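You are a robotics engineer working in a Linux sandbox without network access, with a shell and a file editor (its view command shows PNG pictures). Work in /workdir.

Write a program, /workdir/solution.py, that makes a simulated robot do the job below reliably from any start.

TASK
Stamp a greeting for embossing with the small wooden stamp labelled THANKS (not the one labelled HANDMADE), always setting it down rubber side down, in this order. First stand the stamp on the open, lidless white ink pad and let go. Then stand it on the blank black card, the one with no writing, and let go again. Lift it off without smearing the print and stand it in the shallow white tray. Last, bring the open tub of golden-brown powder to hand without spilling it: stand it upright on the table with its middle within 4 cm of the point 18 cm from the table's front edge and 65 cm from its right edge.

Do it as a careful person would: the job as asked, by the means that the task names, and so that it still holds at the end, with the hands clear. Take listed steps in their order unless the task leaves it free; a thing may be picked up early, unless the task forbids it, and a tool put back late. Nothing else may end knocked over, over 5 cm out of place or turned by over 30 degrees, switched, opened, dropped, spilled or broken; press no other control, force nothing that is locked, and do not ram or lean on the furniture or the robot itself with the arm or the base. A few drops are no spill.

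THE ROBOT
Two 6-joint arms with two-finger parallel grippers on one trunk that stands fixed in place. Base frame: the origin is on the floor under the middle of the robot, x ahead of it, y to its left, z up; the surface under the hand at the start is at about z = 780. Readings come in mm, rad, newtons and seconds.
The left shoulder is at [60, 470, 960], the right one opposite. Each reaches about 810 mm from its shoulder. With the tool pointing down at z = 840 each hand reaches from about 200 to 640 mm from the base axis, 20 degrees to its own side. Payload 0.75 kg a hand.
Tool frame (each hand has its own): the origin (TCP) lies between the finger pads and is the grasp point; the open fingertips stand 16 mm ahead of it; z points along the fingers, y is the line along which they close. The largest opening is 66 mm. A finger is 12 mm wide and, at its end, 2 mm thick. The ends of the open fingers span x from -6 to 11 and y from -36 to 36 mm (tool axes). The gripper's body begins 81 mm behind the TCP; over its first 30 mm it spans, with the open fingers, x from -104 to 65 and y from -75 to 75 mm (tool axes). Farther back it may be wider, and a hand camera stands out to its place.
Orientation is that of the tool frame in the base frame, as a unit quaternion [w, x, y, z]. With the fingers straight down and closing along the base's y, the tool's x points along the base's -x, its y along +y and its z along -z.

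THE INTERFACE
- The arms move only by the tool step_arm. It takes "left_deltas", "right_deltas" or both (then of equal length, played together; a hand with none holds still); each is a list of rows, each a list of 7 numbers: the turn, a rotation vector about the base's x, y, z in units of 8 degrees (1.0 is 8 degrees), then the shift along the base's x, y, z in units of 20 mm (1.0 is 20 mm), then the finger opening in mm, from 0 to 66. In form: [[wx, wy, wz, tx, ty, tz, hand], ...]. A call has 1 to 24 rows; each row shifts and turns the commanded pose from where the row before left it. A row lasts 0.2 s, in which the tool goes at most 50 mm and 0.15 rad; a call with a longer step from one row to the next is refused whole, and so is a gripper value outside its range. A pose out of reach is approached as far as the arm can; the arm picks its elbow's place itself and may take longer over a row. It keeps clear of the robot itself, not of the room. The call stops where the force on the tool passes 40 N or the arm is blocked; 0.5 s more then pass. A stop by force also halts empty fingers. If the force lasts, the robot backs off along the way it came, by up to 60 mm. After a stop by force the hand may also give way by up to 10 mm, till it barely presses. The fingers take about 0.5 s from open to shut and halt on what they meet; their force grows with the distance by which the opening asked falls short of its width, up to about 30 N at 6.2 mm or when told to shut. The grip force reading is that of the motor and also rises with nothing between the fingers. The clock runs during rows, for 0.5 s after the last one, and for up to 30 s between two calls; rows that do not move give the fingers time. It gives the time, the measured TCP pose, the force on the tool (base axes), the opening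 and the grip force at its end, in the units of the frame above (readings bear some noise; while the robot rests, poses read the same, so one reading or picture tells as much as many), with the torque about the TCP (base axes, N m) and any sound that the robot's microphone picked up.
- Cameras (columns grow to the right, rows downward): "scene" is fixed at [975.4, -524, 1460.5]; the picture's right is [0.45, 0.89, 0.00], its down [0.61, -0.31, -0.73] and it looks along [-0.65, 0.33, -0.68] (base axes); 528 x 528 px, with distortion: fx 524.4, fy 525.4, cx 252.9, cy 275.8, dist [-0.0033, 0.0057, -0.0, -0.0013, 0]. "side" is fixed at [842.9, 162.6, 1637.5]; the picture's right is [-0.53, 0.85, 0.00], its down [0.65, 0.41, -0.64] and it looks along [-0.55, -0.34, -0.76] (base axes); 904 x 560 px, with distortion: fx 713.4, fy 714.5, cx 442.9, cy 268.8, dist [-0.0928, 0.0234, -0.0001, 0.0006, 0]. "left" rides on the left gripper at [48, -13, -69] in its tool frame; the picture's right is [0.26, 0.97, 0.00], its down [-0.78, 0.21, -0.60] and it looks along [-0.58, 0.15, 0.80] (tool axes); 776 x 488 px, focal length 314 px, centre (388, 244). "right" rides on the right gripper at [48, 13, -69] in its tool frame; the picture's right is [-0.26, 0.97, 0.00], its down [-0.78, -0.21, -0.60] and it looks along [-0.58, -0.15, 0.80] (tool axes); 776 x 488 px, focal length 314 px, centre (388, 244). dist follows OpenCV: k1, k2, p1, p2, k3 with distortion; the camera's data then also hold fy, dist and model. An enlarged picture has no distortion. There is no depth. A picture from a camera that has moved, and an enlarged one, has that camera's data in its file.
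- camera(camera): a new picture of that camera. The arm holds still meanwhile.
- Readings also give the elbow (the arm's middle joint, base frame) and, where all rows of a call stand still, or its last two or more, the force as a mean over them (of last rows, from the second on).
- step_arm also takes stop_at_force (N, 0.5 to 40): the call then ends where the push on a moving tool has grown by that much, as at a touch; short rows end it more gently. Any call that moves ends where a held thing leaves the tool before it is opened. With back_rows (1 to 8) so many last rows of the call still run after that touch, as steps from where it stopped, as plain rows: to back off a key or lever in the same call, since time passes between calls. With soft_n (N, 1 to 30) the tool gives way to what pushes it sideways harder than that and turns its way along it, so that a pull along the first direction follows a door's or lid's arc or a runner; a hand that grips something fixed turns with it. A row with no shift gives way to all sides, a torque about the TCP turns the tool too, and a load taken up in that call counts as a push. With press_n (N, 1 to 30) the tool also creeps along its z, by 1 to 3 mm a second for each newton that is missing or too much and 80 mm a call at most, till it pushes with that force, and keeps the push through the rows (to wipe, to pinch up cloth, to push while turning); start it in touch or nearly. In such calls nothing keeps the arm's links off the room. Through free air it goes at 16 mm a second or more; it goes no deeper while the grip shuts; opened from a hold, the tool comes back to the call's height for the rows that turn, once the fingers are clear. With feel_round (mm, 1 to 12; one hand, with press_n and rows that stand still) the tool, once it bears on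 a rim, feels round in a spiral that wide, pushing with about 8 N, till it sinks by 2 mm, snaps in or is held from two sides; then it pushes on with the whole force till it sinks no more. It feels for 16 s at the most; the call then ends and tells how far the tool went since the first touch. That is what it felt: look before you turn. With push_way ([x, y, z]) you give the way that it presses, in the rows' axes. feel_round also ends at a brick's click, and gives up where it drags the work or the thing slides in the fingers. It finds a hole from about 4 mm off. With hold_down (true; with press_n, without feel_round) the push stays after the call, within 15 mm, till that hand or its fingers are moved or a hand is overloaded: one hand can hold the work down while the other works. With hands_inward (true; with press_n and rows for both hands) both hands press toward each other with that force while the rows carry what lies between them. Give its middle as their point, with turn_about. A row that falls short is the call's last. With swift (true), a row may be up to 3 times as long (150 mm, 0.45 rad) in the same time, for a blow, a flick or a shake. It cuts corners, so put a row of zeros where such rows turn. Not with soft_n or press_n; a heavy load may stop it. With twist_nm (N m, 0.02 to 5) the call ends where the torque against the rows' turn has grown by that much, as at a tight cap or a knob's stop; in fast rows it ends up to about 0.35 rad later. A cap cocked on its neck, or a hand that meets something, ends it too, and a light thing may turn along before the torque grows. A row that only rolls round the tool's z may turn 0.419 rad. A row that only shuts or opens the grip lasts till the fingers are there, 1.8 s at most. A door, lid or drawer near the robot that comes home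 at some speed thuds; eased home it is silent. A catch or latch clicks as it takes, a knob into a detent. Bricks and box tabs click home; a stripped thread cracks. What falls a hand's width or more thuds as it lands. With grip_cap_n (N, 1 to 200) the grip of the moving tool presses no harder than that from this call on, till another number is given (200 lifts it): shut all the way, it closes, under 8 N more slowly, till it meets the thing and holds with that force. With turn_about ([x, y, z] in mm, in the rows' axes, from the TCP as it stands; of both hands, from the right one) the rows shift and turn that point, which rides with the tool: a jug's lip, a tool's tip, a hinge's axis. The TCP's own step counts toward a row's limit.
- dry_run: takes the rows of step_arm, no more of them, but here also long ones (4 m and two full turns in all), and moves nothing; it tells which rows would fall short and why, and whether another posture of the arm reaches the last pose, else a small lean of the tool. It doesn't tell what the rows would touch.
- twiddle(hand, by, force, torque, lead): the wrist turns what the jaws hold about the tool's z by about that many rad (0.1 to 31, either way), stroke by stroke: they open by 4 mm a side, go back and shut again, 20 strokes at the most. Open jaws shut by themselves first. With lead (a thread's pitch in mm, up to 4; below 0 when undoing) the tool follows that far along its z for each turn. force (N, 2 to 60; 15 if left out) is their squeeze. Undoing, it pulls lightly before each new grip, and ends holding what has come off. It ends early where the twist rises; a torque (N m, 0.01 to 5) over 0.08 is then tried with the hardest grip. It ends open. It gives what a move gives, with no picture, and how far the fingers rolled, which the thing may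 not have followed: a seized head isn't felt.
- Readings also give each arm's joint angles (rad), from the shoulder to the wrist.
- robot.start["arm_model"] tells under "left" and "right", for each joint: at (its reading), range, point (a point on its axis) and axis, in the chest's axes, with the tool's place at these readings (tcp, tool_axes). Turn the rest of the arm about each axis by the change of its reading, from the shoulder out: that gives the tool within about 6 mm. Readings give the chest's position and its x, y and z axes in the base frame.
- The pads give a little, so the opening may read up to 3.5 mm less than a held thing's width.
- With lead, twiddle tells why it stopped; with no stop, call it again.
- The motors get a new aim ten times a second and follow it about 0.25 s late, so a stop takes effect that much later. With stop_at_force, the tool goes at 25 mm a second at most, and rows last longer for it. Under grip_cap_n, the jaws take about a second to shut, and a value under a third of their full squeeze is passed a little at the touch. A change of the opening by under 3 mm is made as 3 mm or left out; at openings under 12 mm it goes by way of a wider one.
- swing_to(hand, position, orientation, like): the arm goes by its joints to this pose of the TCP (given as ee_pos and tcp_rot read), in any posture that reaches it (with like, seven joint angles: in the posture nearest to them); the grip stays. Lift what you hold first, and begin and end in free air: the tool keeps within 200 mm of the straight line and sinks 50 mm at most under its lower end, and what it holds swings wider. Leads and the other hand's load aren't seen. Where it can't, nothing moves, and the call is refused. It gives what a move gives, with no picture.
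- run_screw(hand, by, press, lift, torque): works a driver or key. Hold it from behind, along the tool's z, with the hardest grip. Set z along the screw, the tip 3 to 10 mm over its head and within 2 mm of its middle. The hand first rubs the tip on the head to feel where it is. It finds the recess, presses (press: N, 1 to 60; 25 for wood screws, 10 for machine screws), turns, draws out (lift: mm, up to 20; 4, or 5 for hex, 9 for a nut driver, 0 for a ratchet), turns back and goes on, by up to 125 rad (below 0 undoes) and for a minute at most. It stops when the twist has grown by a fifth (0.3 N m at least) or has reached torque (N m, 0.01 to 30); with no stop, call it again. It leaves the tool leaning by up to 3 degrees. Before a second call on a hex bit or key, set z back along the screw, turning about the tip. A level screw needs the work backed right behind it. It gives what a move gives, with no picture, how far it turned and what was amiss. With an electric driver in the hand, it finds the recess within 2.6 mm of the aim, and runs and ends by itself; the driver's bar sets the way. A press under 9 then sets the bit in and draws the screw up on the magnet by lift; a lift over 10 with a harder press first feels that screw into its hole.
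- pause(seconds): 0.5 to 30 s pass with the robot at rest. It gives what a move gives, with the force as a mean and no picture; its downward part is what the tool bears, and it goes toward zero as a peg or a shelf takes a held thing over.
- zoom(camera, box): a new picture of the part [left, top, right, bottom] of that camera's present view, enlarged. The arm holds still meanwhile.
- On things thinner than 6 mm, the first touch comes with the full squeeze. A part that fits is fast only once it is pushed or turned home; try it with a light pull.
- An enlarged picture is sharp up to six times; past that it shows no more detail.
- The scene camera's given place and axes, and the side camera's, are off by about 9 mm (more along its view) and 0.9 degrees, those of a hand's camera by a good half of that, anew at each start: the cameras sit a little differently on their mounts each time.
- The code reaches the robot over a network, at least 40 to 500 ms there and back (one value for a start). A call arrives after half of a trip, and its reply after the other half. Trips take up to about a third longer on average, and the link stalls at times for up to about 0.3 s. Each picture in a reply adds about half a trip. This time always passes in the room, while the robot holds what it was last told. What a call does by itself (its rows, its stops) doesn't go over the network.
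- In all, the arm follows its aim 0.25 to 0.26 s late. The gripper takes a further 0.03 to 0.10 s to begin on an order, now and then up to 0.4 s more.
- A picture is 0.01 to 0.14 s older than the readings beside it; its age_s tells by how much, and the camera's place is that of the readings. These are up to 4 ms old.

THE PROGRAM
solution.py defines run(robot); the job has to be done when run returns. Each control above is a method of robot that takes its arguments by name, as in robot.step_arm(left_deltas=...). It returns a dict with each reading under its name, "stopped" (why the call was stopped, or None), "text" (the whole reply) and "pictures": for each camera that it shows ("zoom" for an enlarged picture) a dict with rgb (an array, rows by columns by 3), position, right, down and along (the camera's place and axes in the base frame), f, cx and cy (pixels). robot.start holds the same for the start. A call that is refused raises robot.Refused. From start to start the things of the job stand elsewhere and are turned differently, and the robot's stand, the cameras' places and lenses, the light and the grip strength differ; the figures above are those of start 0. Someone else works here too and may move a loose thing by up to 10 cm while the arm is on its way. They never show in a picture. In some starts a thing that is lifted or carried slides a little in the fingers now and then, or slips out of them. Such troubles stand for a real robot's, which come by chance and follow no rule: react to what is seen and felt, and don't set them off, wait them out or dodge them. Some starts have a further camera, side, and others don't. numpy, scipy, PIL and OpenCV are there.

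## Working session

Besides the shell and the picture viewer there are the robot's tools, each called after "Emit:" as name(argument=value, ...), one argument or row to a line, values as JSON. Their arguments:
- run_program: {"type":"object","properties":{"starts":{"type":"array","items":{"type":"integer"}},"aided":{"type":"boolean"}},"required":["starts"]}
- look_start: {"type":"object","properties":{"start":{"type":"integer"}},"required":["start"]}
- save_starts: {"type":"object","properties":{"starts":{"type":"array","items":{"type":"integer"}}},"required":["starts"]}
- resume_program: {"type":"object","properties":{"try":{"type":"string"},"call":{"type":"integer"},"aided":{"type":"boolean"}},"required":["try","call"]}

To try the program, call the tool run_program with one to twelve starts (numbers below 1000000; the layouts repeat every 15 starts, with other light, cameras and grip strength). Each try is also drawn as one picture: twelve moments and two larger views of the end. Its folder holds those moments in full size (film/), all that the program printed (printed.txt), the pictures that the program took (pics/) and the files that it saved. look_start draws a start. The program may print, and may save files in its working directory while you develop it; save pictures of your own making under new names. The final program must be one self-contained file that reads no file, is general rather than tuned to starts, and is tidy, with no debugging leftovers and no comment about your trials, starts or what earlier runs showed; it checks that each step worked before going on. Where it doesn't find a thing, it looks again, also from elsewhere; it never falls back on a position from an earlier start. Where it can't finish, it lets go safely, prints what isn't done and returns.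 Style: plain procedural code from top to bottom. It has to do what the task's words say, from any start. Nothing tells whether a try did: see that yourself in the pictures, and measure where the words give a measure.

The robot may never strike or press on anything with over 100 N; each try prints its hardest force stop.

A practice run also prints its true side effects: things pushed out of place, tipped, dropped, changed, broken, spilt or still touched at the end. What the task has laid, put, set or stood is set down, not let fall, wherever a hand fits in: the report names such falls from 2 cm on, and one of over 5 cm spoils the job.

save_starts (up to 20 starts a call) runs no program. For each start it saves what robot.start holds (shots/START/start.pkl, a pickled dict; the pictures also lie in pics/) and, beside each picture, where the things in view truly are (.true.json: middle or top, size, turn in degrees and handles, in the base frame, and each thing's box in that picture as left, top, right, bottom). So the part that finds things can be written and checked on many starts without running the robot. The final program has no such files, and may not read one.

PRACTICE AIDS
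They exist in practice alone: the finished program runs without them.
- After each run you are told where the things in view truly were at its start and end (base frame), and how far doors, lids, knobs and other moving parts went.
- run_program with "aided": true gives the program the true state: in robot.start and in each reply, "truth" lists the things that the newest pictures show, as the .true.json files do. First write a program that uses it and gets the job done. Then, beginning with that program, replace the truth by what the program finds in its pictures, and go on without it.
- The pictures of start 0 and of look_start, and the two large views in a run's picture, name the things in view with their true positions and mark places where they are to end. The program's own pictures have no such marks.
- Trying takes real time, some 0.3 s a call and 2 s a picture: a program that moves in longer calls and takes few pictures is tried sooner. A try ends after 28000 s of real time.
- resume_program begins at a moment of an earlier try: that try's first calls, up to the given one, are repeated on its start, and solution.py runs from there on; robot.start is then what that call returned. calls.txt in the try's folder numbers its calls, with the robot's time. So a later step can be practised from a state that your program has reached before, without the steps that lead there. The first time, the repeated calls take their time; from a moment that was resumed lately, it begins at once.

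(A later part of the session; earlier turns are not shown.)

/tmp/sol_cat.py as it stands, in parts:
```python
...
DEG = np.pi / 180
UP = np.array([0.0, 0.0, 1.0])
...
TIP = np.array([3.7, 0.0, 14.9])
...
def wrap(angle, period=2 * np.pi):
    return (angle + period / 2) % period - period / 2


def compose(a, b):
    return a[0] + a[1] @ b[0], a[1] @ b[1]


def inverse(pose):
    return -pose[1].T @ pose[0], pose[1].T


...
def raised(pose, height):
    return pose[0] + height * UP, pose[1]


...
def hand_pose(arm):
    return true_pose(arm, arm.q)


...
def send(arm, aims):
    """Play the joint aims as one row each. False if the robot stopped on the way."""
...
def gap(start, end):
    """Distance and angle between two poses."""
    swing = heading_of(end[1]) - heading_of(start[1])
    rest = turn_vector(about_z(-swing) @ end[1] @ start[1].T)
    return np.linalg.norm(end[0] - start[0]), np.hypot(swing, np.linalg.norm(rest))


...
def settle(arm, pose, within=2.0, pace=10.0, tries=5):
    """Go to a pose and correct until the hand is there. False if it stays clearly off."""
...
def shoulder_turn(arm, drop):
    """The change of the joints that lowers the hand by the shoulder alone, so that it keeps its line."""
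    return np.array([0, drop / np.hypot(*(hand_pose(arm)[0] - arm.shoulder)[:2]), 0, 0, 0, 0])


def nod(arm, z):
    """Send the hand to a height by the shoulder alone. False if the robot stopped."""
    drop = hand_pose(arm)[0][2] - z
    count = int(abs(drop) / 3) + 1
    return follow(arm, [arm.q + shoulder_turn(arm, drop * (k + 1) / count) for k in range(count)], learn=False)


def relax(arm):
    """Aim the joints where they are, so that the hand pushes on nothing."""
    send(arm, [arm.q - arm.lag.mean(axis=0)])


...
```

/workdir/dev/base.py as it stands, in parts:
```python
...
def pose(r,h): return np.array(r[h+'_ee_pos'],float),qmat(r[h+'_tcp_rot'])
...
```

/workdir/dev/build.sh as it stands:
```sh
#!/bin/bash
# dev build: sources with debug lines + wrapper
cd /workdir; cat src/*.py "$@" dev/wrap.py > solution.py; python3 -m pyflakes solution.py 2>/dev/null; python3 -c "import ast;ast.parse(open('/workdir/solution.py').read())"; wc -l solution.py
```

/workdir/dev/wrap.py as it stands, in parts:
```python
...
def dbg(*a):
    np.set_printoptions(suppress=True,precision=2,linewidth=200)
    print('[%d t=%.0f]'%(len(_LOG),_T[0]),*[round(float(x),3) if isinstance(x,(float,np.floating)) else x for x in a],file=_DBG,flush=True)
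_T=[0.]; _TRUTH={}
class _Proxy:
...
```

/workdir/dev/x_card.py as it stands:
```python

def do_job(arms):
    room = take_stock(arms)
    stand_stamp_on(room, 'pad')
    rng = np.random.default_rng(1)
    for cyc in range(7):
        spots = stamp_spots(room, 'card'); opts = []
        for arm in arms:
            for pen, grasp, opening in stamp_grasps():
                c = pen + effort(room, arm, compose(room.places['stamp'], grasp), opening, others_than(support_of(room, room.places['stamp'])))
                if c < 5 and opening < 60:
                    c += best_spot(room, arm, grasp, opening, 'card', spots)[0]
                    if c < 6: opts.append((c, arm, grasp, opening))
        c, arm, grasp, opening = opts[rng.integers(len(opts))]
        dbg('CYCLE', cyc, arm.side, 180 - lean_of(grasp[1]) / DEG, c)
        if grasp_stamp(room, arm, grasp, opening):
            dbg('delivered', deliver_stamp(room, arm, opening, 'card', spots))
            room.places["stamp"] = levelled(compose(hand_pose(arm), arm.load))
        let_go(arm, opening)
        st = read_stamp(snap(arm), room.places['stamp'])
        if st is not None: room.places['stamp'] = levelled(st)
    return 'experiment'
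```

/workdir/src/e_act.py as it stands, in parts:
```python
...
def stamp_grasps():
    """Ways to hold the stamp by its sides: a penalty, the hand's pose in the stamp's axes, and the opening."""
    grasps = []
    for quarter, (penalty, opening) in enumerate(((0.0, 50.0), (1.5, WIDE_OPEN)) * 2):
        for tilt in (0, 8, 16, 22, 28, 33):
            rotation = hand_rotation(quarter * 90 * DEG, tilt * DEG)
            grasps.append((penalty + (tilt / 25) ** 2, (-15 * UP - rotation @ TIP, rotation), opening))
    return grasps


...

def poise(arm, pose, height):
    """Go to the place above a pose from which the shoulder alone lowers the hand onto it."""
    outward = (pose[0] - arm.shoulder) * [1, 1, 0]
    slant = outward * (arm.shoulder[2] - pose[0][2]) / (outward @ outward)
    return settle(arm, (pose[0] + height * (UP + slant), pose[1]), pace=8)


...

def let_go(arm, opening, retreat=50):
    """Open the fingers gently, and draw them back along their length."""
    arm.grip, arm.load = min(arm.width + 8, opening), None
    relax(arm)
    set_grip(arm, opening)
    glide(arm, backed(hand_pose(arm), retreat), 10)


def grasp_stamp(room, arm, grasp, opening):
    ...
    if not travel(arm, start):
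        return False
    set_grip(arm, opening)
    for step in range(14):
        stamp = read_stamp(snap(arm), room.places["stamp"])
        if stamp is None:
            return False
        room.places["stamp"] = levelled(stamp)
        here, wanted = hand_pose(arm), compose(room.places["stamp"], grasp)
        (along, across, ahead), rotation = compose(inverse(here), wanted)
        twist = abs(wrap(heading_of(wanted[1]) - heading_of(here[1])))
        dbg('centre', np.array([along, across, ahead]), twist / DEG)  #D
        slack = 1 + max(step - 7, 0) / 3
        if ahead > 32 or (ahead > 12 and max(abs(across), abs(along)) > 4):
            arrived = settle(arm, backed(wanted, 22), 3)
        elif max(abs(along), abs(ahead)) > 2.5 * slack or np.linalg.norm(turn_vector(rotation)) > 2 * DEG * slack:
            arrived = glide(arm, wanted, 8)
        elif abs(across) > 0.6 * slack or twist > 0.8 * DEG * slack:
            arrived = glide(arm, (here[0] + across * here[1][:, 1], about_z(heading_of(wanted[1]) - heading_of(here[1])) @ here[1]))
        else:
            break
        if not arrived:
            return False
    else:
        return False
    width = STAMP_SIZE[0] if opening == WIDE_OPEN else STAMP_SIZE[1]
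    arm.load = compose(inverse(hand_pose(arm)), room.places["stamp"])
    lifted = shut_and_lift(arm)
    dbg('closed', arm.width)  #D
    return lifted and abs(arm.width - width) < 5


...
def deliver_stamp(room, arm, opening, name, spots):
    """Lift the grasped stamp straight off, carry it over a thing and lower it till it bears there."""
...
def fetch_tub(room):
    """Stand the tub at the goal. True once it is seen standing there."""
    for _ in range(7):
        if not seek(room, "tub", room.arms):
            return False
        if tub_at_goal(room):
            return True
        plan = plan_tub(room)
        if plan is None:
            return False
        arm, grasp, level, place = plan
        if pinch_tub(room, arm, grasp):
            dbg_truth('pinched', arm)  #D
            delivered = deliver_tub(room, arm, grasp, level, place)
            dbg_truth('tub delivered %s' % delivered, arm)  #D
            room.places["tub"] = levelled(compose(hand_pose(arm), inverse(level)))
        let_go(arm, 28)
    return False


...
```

View /workdir/pics/v.png

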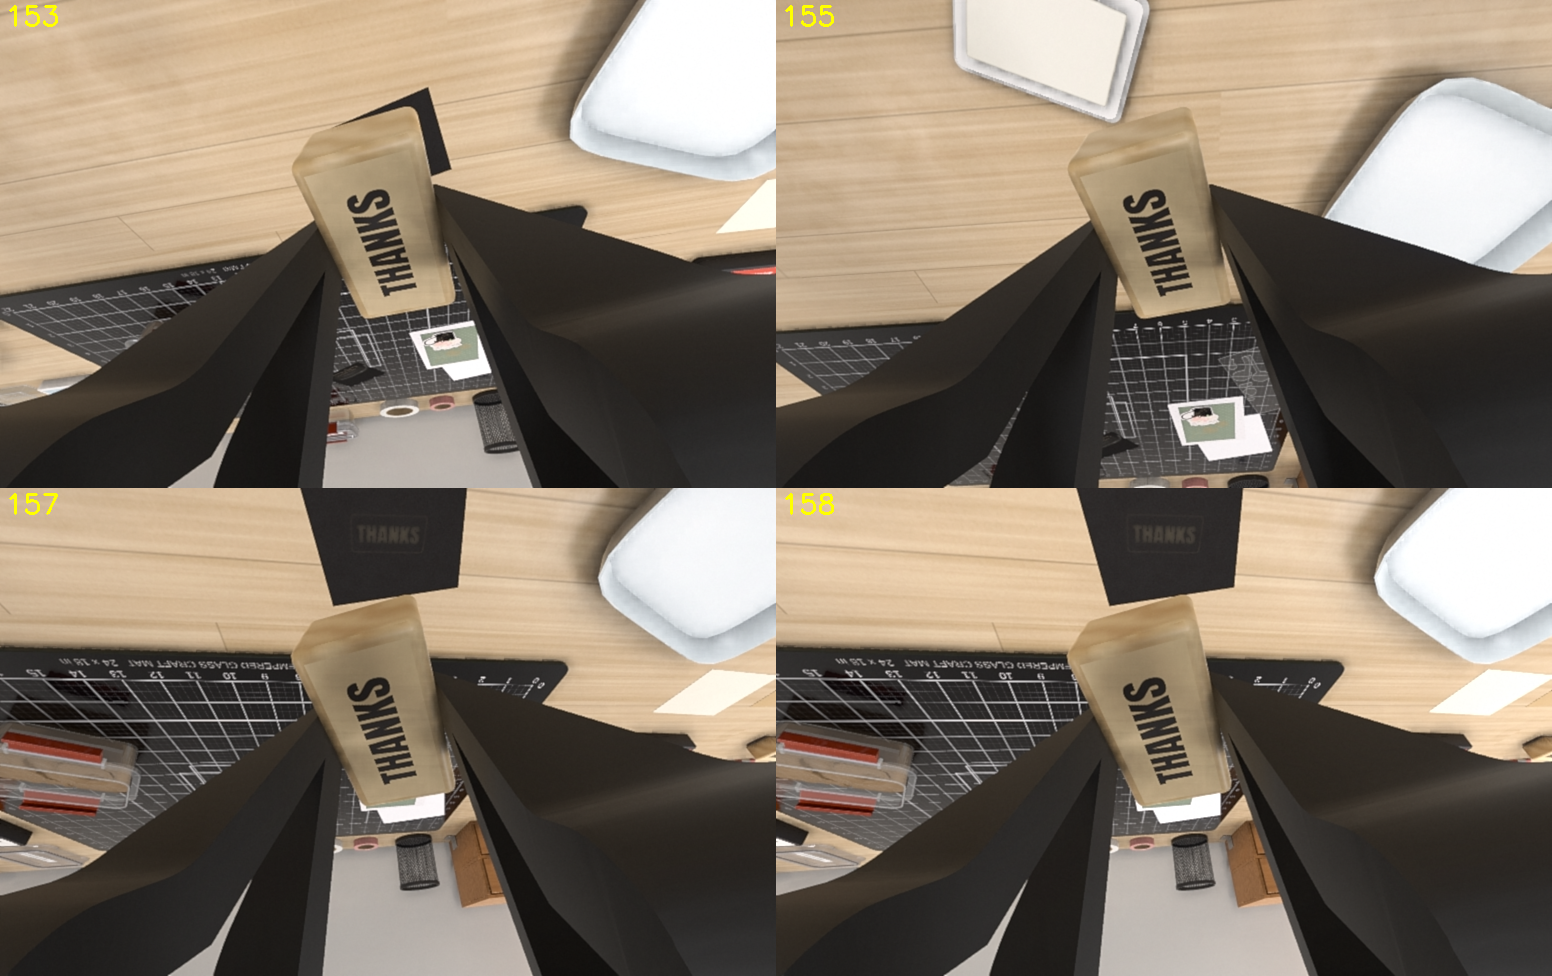

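```bash
cd /workdir && python3 - <<'EOF'
p='src/e_act.py'; s=open(p).read()
old=s[s.index('def poise('):s.index('def let_go(')]
new='''def swung(arm, pose, height):
    """A pose moved up along the arc on which the shoulder alone lifts the hand."""
    outward = (pose[0] - arm.shoulder) * [1, 1, 0]
    return pose[0] + height * (UP + outward * (arm.shoulder[2] - pose[0][2]) / (outward @ outward)), pose[1]


def touch_down(arm, pose):
    """Lower the load toward a pose until it bears. False if it bears well above that or not at all."""
    if not settle(arm, swung(arm, pose, 7), pace=8):
        return False
    z = pose[0][2] - 1
    for _ in range(5):
        z = min(z, hand_pose(arm)[0][2]) - 4
        nod(arm, z)
        dbg('touch', hand_pose(arm)[0] - pose[0], 'short', hand_pose(arm)[0][2] - z)  #D
        if hand_pose(arm)[0][2] - z > 4.5:
            relax(arm)
            return hand_pose(arm)[0][2] - pose[0][2] < 5
    return False


def ease_down(arm, pose):
    """Lower the load in small steps until it all but touches at a pose: pressing would shift a loose card."""
    if not settle(arm, swung(arm, pose, 10), pace=8):
        return False
    for _ in range(25):
        rest = hand_pose(arm)[0][2] - pose[0][2]
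        dbg('ease', hand_pose(arm)[0] - pose[0], gap(hand_pose(arm), pose)[1] / DEG)  #D
        if rest < 3.8:
            return True
        if not send(arm, [arm.aim + shoulder_turn(arm, max(0.6 * (rest - 4), 0.8))]):
            break
    return False


def shut_and_lift(arm):
    """Shut the fingers just as the hand begins to rise, so that the stamp is not rubbed on what it stands on."""
    low = hand_pose(arm)[0][2]
    aim = arm.q - np.where(np.arange(6) == 1, arm.lag[1], arm.lag.mean(axis=0)) + shoulder_turn(arm, 5)
    for _ in range(14):
        aim = aim + shoulder_turn(arm, -2)
        if not send(arm, [aim]) or hand_pose(arm)[0][2] > low + 0.6:
            break
    dbg('slack', _, hand_pose(arm)[0][2] - low, compose(inverse(hand_pose(arm)), raised(compose(hand_pose(arm), arm.load), 0))[0], compose(inverse(hand_pose(arm)), _ROOM[0].places['stamp'])[0])  #D
    arm.grip = 0
    return send(arm, [aim + shoulder_turn(arm, -height) for height in (2.5, 5, 7.5, 11, 22, 22)])


'''
s=s.replace(old,new)
s=s.replace("(-15 * UP - rotation @ TIP, rotation)","((tilt / 20 - 15) * UP - rotation @ TIP, rotation)")
s=s.replace('''        here, wanted = hand_pose(arm), compose(room.places["stamp"], grasp)
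''','''        here, wanted = hand_pose(arm), swung(arm, compose(room.places["stamp"], grasp), -2)
''')
s=s.replace('''    arm.load = compose(inverse(hand_pose(arm)), room.places["stamp"])
    lifted''','''    arm.load = inverse(grasp)
    _ROOM[:] = [room]  #D
    lifted''')
open(p,'w').write(s)
p='dev/wrap.py'; s=open(p).read(); s=s.replace("_T=[0.];","_ROOM=[]; _T=[0.];"); open(p,'w').write(s)
p='dev/x_card.py'; s=open(p).read()
s=s.replace("range(7)","range(12)").replace("default_rng(1)","default_rng(2)")
s=s.replace("""            dbg('delivered', deliver_stamp(room, arm, opening, 'card', spots))
""","""            if not deliver_stamp(room, arm, opening, 'card', spots): return 'not delivered'
""")
open(p,'w').write(s)
EOF
dev/build.sh dev/x_card.py
```

```text
1286 solution.py
```

Emit:
run_program(
  starts=[0,4],
  aided=true,
)

```text
start 0: the program ran to its end; ended at 513 s after 453 calls; force stops 0; side effects: none; picture: runs/011_start0/film.png
truly, at the start (base frame, mm): thanks wood stamp middle [398.0, -374.0, 793.0], turned -87.0 degrees; clear ink pad middle [306.0, -257.0, 787.0], turned -61.0 degrees; blank black card middle [400.0, -120.0, 780.0], its own corners [[365.0, -81.0, 780.0], [369.0, -163.0, 780.0], [435.0, -159.0, 780.0], [431.0, -77.0, 780.0]], 100% lying open; powder catch tray middle [332.0, 49.0, 791.0], turned -5.0 degrees; champagne powder tub middle [648.0, -350.0, 807.0], turned -72.0 degrees; table front strip top [375.0, -250.0, 780.0], turned -90.0 degrees; thank you stamp middle [600.0, 19.0, 788.0], turned -90.0 degrees; left clip middle [632.0, -302.0, 822.0], turned to 62.0 degrees (shut 0.0, open 95.0); right clip middle [665.0, -400.0, 816.0], turned to 96.0 degrees (shut 0.0, open 95.0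); love stamp middle [618.0, 27.0, 788.0], turned -90.0 degrees; dandelion seed stamp middle [618.0, -44.0, 788.0], turned -90.0 degrees; powder spoon middle [550.0, -635.0, 787.0], turned 82.0 degrees; big dandelion stamp middle [629.0, -31.0, 788.0], turned -90.0 degrees; second dandelion stamp middle [630.0, -12.0, 788.0], turned -90.0 degrees; clear stamp sheet middle [658.0, 17.0, 786.0], turned -66.0 degrees; blank cream card middle [565.0, 250.0, 780.0], its own corners [[535.0, 297.0, 780.0], [529.0, 207.0, 780.0], [595.0, 203.0, 780.0], [601.0, 292.0, 780.0]], 100% lying open
truly, at the end (base frame, mm): thanks wood stamp middle [399.0, -117.0, 794.0], turned -97.0 degrees; clear ink pad middle [309.0, -256.0, 787.0], turned -61.0 degrees; blank black card middle [394.0, -124.0, 780.0], its own corners [[360.0, -83.0, 780.0], [361.0, -165.0, 780.0], [427.0, -164.0, 780.0], [426.0, -82.0, 780.0]], 100% lying open; powder catch tray middle [332.0, 49.0, 791.0], turned -5.0 degrees; champagne powder tub middle [648.0, -350.0, 807.0], turned -72.0 degrees; table front strip top [375.0, -250.0, 780.0], turned -90.0 degrees; kraft gift tag middle [560.0, 365.0, 780.0], its own corners [[535.0, 391.0, 780.0], [540.0, 321.0, 780.0], [586.0, 325.0, 780.0], [581.0, 394.0, 780.0]], 100% lying open; powder spoon middle [550.0, -635.0, 787.0], turned 82.0 degrees; blank cream card middle [565.0, 250.0, 780.0], its own corners [[535.0, 297.0, 780.0], [529.0, 207.0, 780.0], [595.0, 203.0, 780.0], [601.0, 292.0, 780.0]], 100% lying open; right clip middle [665.0, -400.0, 816.0], turned to 96.0 degrees (shut 0.0, open 95.0); left clip middle [632.0, -302.0, 822.0], turned to 62.0 degrees (shut 0.0, open 95.0); heat tool switch middle [625.0, -754.0, 835.0], slid to 0.0 (shut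 0.0, open 8.0)
truly, parts that move: left clip turns from 0 (shut) to 95 (open) degrees: 62 at the start, 62 to 62 on the way, 62 at the end; right clip turns from 0 (shut) to 95 (open) degrees: 96 at the start, 96 to 96 on the way, 96 at the end; heat tool switch slides from 0 (shut) to 8 (open) mm: 0 at the start, 0 to 0 on the way, 0 at the end
Not done: experiment.

start 4: the program ran to its end; ended at 582 s after 420 calls; force stops 0; side effects: none; picture: runs/011_start4/film.png
truly, at the start (base frame, mm): thanks wood stamp middle [489.0, -222.0, 793.0], turned -13.0 degrees; clear ink pad middle [340.0, -116.0, 787.0], turned 66.0 degrees; blank black card middle [450.0, -70.0, 780.0], its own corners [[415.0, -31.0, 780.0], [419.0, -113.0, 780.0], [485.0, -109.0, 780.0], [481.0, -27.0, 780.0]], 100% lying open; powder catch tray middle [465.0, 160.0, 791.0], turned 68.0 degrees; champagne powder tub middle [689.0, -335.0, 807.0], turned 151.0 degrees; table front strip top [425.0, -200.0, 780.0], turned -90.0 degrees; right clip middle [643.0, -309.0, 816.0], turned to 96.0 degrees (shut 0.0, open 95.0); thank you stamp middle [650.0, 69.0, 788.0], turned -90.0 degrees; left clip middle [733.0, -360.0, 822.0], turned to 62.0 degrees (shut 0.0, open 95.0); powder spoon middle [600.0, -585.0, 787.0], turned 82.0 degrees; love stamp middle [668.0, 77.0, 788.0], turned -90.0 degrees; big dandelion stamp middle [679.0, 19.0, 788.0], turned -90.0 degrees; second dandelion stamp middle [680.0, 38.0, 788.0], turned -90.0 degrees; clear stamp sheet middle [708.0, 67.0, 786.0], turned -66.0 degrees; wish stamp middle [726.0, 101.0, 788.0], turned -90.0 degrees; blank cream card middle [615.0, 300.0, 780.0], its own corners [[585.0, 347.0,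 780.0], [579.0, 257.0, 780.0], [645.0, 253.0, 780.0], [651.0, 343.0, 780.0]], 100% lying open
truly, at the end (base frame, mm): thanks wood stamp middle [450.0, -69.0, 794.0], turned -97.0 degrees; clear ink pad middle [340.0, -116.0, 787.0], turned 66.0 degrees; blank black card middle [449.0, -74.0, 780.0], its own corners [[413.0, -35.0, 780.0], [418.0, -117.0, 780.0], [484.0, -113.0, 780.0], [479.0, -31.0, 780.0]], 100% lying open; powder catch tray middle [465.0, 160.0, 791.0], turned 68.0 degrees; champagne powder tub middle [689.0, -335.0, 807.0], turned 151.0 degrees; table front strip top [425.0, -200.0, 780.0], turned -90.0 degrees; kraft gift tag middle [610.0, 415.0, 780.0], its own corners [[585.0, 441.0, 780.0], [590.0, 371.0, 780.0], [636.0, 375.0, 780.0], [631.0, 445.0, 780.0]], 100% lying open; powder spoon middle [600.0, -585.0, 787.0], turned 82.0 degrees; white gift tag middle [610.0, 525.0, 780.0], its own corners [[590.0, 555.0, 780.0], [583.0, 485.0, 780.0], [629.0, 481.0, 780.0], [635.0, 551.0, 780.0]], 100% lying open; blank cream card middle [615.0, 300.0, 780.0], its own corners [[585.0, 347.0, 780.0], [579.0, 257.0, 780.0], [645.0, 253.0, 780.0], [651.0, 343.0, 780.0]], 100% lying open; right clip middle [643.0, -309.0, 816.0], turned to 96.0 degrees (shut 0.0, open 95.0)
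truly, parts that move: right clip turns from 0 (shut) to 95 (open) degrees: 96 at the start, 96 to 96 on the way, 96 at the end; left clip turns from 0 (shut) to 95 (open) degrees: 62 at the start, 62 to 62 on the way, 62 at the end; heat tool switch slides from 0 (shut) to 8 (open) mm: 0 at the start, 0 to 0 on the way, 0 at the end
Not done: experiment.
```

```bash
cd /workdir/dev && ls ../runs | tail -2; python3 cardlog.py 011_start0 011_start4; for r in 011_start0 011_start4; do grep -h -E "CYCLE|ease|slack|slid" ../runs/$r/dbg.txt | awk '/slack/{c=$0;next} /slid/{if(c){print c; print $0; c=""}; next} /ease/{e=$0;n++;next} /CYCLE/{print e, n; n=0; print}' | cut -c1-110; done
```

```text
011_start0
011_start4
011_start0
  114 r open card [-0.5 -0.5] max 1.0 stamp [ 402. -119.  796.] [-1. -1. -2.] -1.0 tilt 1 0
  133 r shut card [-0.75  0.  ] max 1.0 stamp [ 401. -120.  794.] [ 3.  4. 18.] 0.0 tilt 0 2
  142 r open card [0. 0.] max 0.0 stamp [ 398. -122.  795.] [ 0.  0. -1.] 0.0 tilt 1 0
  156 r shut card [0. 0.] max 0.0 stamp [ 398. -122.  794.] [ 3.  5. 19.] 0.0 tilt 0 2
  165 r open card [-0.75 -0.5 ] max 2.0 stamp [ 400. -118.  796.] [ 0. -1. -2.] 0.0 tilt 1 0
  179 r shut card [0. 0.] max 0.0 stamp [ 400. -119.  794.] [ 2.  5. 17.] 0.0 tilt 0 2
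  190 r open card [ 0.5 -0.5] max 1.0 stamp [ 402. -118.  796.] [ 1. -1. -2.] 0.0 tilt 0 0
  204 r shut card [-1.  0.] max 1.0 stamp [ 403. -119.  794.] [ 3.  6. 19.] 0.0 tilt 0 2
  214 r open card [ 0.  -0.5] max 1.0 stamp [ 402. -120.  796.] [ 0.  0. -2.] 0.0 tilt 0 0
  231 r shut card [0. 0.] max 0.0 stamp [ 402. -120.  794.] [ 5.  3. 19.] 0.0 tilt 0 2
  241 r open card [-0.25  0.  ] max 1.0 stamp [ 401. -118.  796.] [ 0. -1. -2.] 0.0 tilt 1 0
  264 r shut card [-0.5  0. ] max 1.0 stamp [ 401. -119.  794.] [ 4.  5. 21.] 0.0 tilt 0 2
  277 r open card [-0.25  0.  ] max 1.0 stamp [ 404. -118.  796.] [-1.  0. -2.] 0.0 tilt 0 0
  295 r shut card [0. 0.] max 0.0 stamp [ 403. -118.  794.] [ 5.  3. 17.] 0.0 tilt 0 2
  316 r open card [0. 0.] max 0.0 stamp [ 399. -119.  797.] [ 0.  1. -3.] 0.0 tilt 0 0
  334 r shut card [-0.5  0. ] max 1.0 stamp [ 399. -118.  794.] [ 3.  5. 20.] 0.0 tilt 0 2
  358 r open card [-0.5 -0.5] max 1.0 stamp [ 397. -120.  796.] [ 0. -1. -2.] -1.0 tilt 1 0
  387 r shut card [-0.5  0. ] max 1.0 stamp [ 397. -121.  794.] [ 4.  4. 19.] 0.0 tilt 0 2
  396 r open card [ 0.  -0.5] max 1.0 stamp [ 399. -118.  796.] [ 0.  0. -2.] 1.0 tilt 0 0
  412 r shut card [0.  0.5] max 1.0 stamp [ 399. -118.  794.] [ 4.  4. 20.] 0.0 tilt 0 2
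  422 r open card [-0.5 -1. ] max 1.0 stamp [ 401. -120.  796.] [-1.  0. -2.] 0.0 tilt 1 0
  438 r shut card [-0.5  0. ] max 1.0 stamp [ 400. -120.  794.] [ 5.  5. 22.] 0.0 tilt 0 3
  448 r open card [-0.5  0. ] max 1.0 stamp [ 399. -117.  796.] [ 0.  0. -2.] 0.0 tilt 1 0
011_start4
  106 r open card [-1.  -0.5] max 1.0 stamp [453. -68. 797.] [-1. -1. -3.] 0.0 tilt 1 0
  122 r shut card [0.25 0.  ] max 1.0 stamp [452. -69. 794.] [ 3.  3. 20.] 0.0 tilt 0 2
  134 r open card [-0.25 -1.  ] max 1.0 stamp [452. -68. 797.] [-1. -1. -3.] 0.0 tilt 1 0
  149 r shut card [0. 0.] max 0.0 stamp [451. -69. 794.] [ 4.  4. 18.] 0.0 tilt 0 2
  167 r open card [-1.25  0.5 ] max 3.0 stamp [450. -71. 797.] [-1.  0. -3.] 2.0 tilt 1 0
  187 r shut card [-0.25 -0.25] max 1.0 stamp [449. -71. 794.] [ 3.  5. 19.] 0.0 tilt 0 2
  195  card [ 0.25 -0.25] max 1.0 stamp [452. -69. 795.] [ 0.  0. -1.] 0.0 tilt 1 1
  196 r open card [0.  0.5] max 1.0 stamp [452. -69. 794.] [0. 1. 0.] -1.0 tilt 1 0
  197  card [0.   0.25] max 1.0 stamp [452. -68. 794.] [0. 0. 0.] 0.0 tilt 0 0
  209 r shut card [0. 0.] max 0.0 stamp [452. -68. 794.] [ 5.  4. 19.] 1.0 tilt 0 2
  221 r open card [ 0.   -0.75] max 1.0 stamp [451. -71. 795.] [ 0.  0. -1.] 0.0 tilt 1 0
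  238 r shut card [1.25 0.  ] max 2.0 stamp [451. -71. 794.] [ 5.  4. 20.] 0.0 tilt 0 2
  248 r open card [-0.25  0.  ] max 1.0 stamp [452. -68. 797.] [ 0.  0. -3.] 0.0 tilt 0 0
  263 r shut card [-0.5  0. ] max 1.0 stamp [452. -68. 794.] [ 3.  3. 21.] 0.0 tilt 0 2
  277 r open card [-0.25 -0.5 ] max 1.0 stamp [450. -68. 796.] [ 0. -1. -2.] 0.0 tilt 1 0
  299 r shut card [0. 0.] max 0.0 stamp [450. -69. 794.] [ 3.  3. 15.] 0.0 tilt 0 1
  310 r open card [ 0.25 -0.25] max 1.0 stamp [451. -70. 794.] [0. 0. 0.] 1.0 tilt 1 0
  329 r shut card [0. 0.] max 0.0 stamp [451. -70. 794.] [ 4.  4. 20.] 0.0 tilt 0 2
  338 r open card [-0.25 -0.25] max 1.0 stamp [451. -69. 796.] [-1. -1. -2.] -1.0 tilt 1 0
  357 r shut card [ 1.5 -0.5] max 2.0 stamp [450. -70. 794.] [ 4.  4. 21.] 0.0 tilt 0 2
  366 r open card [-0.25  0.  ] max 1.0 stamp [451. -69. 795.] [ 0. -1. -1.] 0.0 tilt 1 0
  381 r shut card [0. 0.] max 0.0 stamp [451. -70. 794.] [ 5.  4. 21.] 0.0 tilt 0 2
  391 r open card [-0.75 -0.5 ] max 1.0 stamp [452. -68. 797.] [-1. -1. -3.] -1.0 tilt 1 0
  400  card [0.25 0.  ] max 1.0 stamp [451. -69. 794.] [0. 0. 0.] 0.0 tilt 0 0
  406 r shut card [ 0.75 -0.5 ] max 1.0 stamp [451. -69. 794.] [ 5.  4. 21.] 0.0 tilt 0 2
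  415 r open card [-1.  0.] max 1.0 stamp [451. -69. 797.] [-1.  0. -3.] 0.0 tilt 1 0
[65 t=103] slack 1 0.654 [ 3.7 -0.  -0.1] [ 4.33  2.45 -2.38]
[67 t=105] slid [-1.75 -0.61  3.13] [ 0.71 -0.36  0.69] 26.9
[79 t=120] # released TRUE [309.0, -256.0, 808.0] -62.0 0 1
[83 t=126] CYCLE 0 right 28.0 3.042
[98 t=142] slack 3 2.985 [-2.68  0.    2.89] [-2.44  1.35  3.87]
[100 t=144] slid [ 0.67  0.41 -0.89] [-0.78  0.17  0.04] 26.9
[113 t=158] ease [2.57 1.24 3.15] 0.986 8
[117 t=163] CYCLE 1 right 22.0 1.242
[132 t=182] slack 0 0.853 [-1.51  0.    2.01] [-2.58  0.7   1.08]
[134 t=184] slid [ 0.01 -0.37  1.21] [-0.3  -0.3   0.07] 26.9
[141 t=192] ease [-1.76 -1.76  2.12] 1.076 4
[145 t=196] CYCLE 2 right 8.0 0.177
[155 t=205] slack 2 0.624 [1.67 0.   0.44] [1.61 1.04 0.82]
[157 t=207] slid [ 0.05 -0.32 -0.88] [-0.18 -0.38  0.22] 26.9
[164 t=213] ease [0.74 1.64 3.34] 0.945 5
[168 t=218] CYCLE 3 right 22.0 0.849
[178 t=227] slack 2 0.824 [-1.51  0.    2.01] [-2.47  0.54  2.18]
[180 t=229] slid [ 0.31 -0.29 -0.06] [-0.38 -0.16  0.13] 26.9
[189 t=237] ease [2.55 2.02 3.53] 0.261 6
[193 t=242] CYCLE 4 right 28.0 1.438
[203 t=251] slack 0 0.936 [-2.68  0.    2.89] [-3.22  0.87  2.02]
[205 t=252] slid [-0.64 -0.36  1.48] [-0.28  0.01  0.12] 26.9
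[213 t=261] ease [1.61 0.28 3.63] 0.639 4
[217 t=265] CYCLE 5 right 22.0 1.848
[230 t=283] slack 2 1.982 [-1.51  0.    2.01] [0.3  0.78 2.14]
[232 t=285] slid [ 1.81  0.33 -1.38] [-0.22 -0.49  0.  ] 26.9
[240 t=294] ease [2.17 1.56 2.57] 0.647 5
[244 t=299] CYCLE 6 right 28.0 3.83
[263 t=322] slack 2 1.625 [-2.68 -0.    2.89] [-2.6   0.48  2.46]
[265 t=324] slid [-1.36 -0.39  0.6 ] [ 0.02 -0.36  0.11] 26.9
[276 t=335] ease [3.72 1.46 3.33] 0.429 7
[280 t=339] CYCLE 7 right 8.0 0.177
[294 t=353] slack 0 1.032 [1.67 0.   0.44] [ 2.16  0.53 -0.72]
[296 t=354] slid [-1.17 -0.35  1.09] [-0.1   0.02 -0.24] 26.9
[315 t=372] ease [-0.79  1.03  3.75] 0.207 13
[319 t=377] CYCLE 8 right 28.0 1.42
[333 t=390] slack 2 0.779 [-2.68  0.    2.89] [-2.95  0.55  1.56]
[335 t=392] slid [-1.54 -0.38  1.62] [-0.17 -0.1   0.18] 26.9
[357 t=412] ease [-2.54  0.02  3.28] 1.055 17
[361 t=416] CYCLE 9 right 8.0 1.155
[386 t=443] slack 1 0.841 [1.67 0.   0.44] [ 0.89 -0.48 -3.04]
[388 t=445] slid [0.37 0.2  3.53] [ 0.16 -0.52  0.35] 26.9
[395 t=453] ease [-0.48  1.96  3.5 ] 0.191 5
[399 t=458] CYCLE 10 right 22.0 0.989
[411 t=469] slack 1 0.705 [-1.51  0.    2.01] [-0.15 -0.14 -1.09]
[413 t=470] slid [2.67 0.26 2.5 ] [ 0.2  -0.25 -0.15] 26.9
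[421 t=478] ease [1.54 0.64 2.84] 0.761 5
[425 t=483] CYCLE 11 right 22.0 0.956
[437 t=494] slack 2 0.815 [-1.51  0.    2.01] [-2.76 -0.56  1.14]
[439 t=495] slid [ 0.46  0.3  -0.29] [-0.07 -0.35 -0.19] 26.9
[59 t=114] slack 7 1.571 [ 3.7  0.  -0.1] [ 3.41  1.14 -1.69]
[61 t=116] slid [-0.15 -0.34  0.15] [ 0.11 -0.27 -0.42] 26.7
[74 t=138] # released TRUE [338.0, -119.0, 808.0] 65.0 0 1
[77 t=141] CYCLE 0 right 22.0 2.137
[90 t=158] slack 2 0.66 [-1.51 -0.    2.01] [-2.78  0.18  0.22]
[92 t=160] slid [ 0.07 -0.46  1.41] [ 0.28 -0.03 -0.09] 26.7
[105 t=176] ease [2.14 2.2  3.59] 0.462 7
[109 t=181] CYCLE 1 right 8.0 0.51
[121 t=196] slack 4 1.346 [1.67 0.   0.44] [ 1.54 -1.99 -0.34]
[123 t=198] slid [-1.33 -0.35 -2.19] [-0.16  0.28 -0.02] 26.7
[133 t=210] ease [1.42 2.59 3.75] 0.616 6
[137 t=215] CYCLE 2 right 0.0 2.32
[148 t=227] slack 1 2.417 [ 3.7  0.  -0.1] [ 2.51 -0.73 -0.21]
[150 t=229] slid [ 1.24 -0.4  -0.42] [ 0.12 -1.13 -0.15] 26.7
[166 t=258] ease [-0.36 -1.59  3.07] 1.155 5
[170 t=263] CYCLE 3 right 0.0 2.827
[186 t=286] slack 1 1.176 [ 3.7 -0.  -0.1] [ 4.85 -0.88 -1.74]
[188 t=288] slid [0.56 0.2  0.81] [-0.11  0.22 -0.16] 26.7
[195 t=299] ease [1.12 1.05 3.47] 0.113 5
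[199 t=304] CYCLE 4 right 8.0 0.536
[208 t=314] slack 1 0.732 [1.67 0.   0.44] [2.66 0.11 0.6 ]
[210 t=316] slid [ 0.64  0.36 -1.16] [-0.46  0.51 -0.53] 26.7
[220 t=328] ease [ 1.15 -0.23  1.81] 1.038 6
[224 t=334] CYCLE 5 right 28.0 1.665
[237 t=349] slack 3 0.818 [-2.68  0.    2.89] [-4.04  0.64  1.99]
[239 t=351] slid [-0.51  0.31  0.45] [-0.39 -0.18  0.34] 26.7
[247 t=361] ease [1.77 2.7  3.74] 0.29 5
[251 t=366] CYCLE 6 right 16.0 0.848
[262 t=379] slack 3 0.787 [-0.21  0.    1.25] [-2.4  -0.62 -0.07]
[264 t=381] slid [-1.42  0.29  1.32] [0.06 0.16 0.12] 26.7
[276 t=396] ease [-0.2   2.14  2.19] 1.057 7
[280 t=400] CYCLE 7 right 0.0 2.198
[298 t=426] slack 0 1.922 [ 3.7  0.  -0.1] [ 2.99 -0.1   0.23]
[300 t=428] slid [ 1.07 -0.36 -0.89] [-0.01 -0.81  0.32] 26.7
[309 t=440] ease [ 0.25 -0.35  0.18] 1.178 6
[313 t=446] CYCLE 8 right 8.0 1.548
[328 t=469] slack 2 0.65 [1.67 0.   0.44] [ 1.01 -0.72  0.88]
[330 t=471] slid [-1.04  0.27 -0.68] [-0.32  0.36  0.05] 26.7
[337 t=481] ease [0.76 1.23 2.47] 0.63 4
[341 t=486] CYCLE 9 right 22.0 1.191
[356 t=503] slack 2 0.803 [-1.51  0.    2.01] [-1.67 -0.06  0.88]
[358 t=505] slid [ 0.77  0.28 -0.  ] [-0.06 -0.17  0.07] 26.7
[365 t=513] ease [0.98 0.98 2.06] 0.72 5
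[369 t=518] CYCLE 10 right 28.0 1.659
[380 t=531] slack 3 2.267 [-2.68 -0.    2.89] [-3.14  0.64  3.44]
[382 t=533] slid [ 0.19  0.25 -1.84] [-0.05 -0.32 -0.02] 26.7
[390 t=542] ease [1.21 1.82 3.43] 0.38 5
[394 t=547] CYCLE 11 right 28.0 1.676
[405 t=560] slack 3 1.477 [-2.68  0.    2.89] [-4.42  0.15  2.01]
[407 t=562] slid [-1.13  0.35  0.79] [-0.34  0.25  0.02] 26.7
```

```bash
cd /workdir && python3 - <<'EOF'
p='src/e_act.py'; s=open(p).read()
import re
s=re.sub(r"    dbg\('slack'.*\n","    dbg('slack', _, hand_pose(arm)[0][2] - low)  #D\n",s)
s=s.replace("    _ROOM[:] = [room]  #D\n","")
open(p,'w').write(s)
EOF
dev/build.sh
```

```text
1263 solution.py
```

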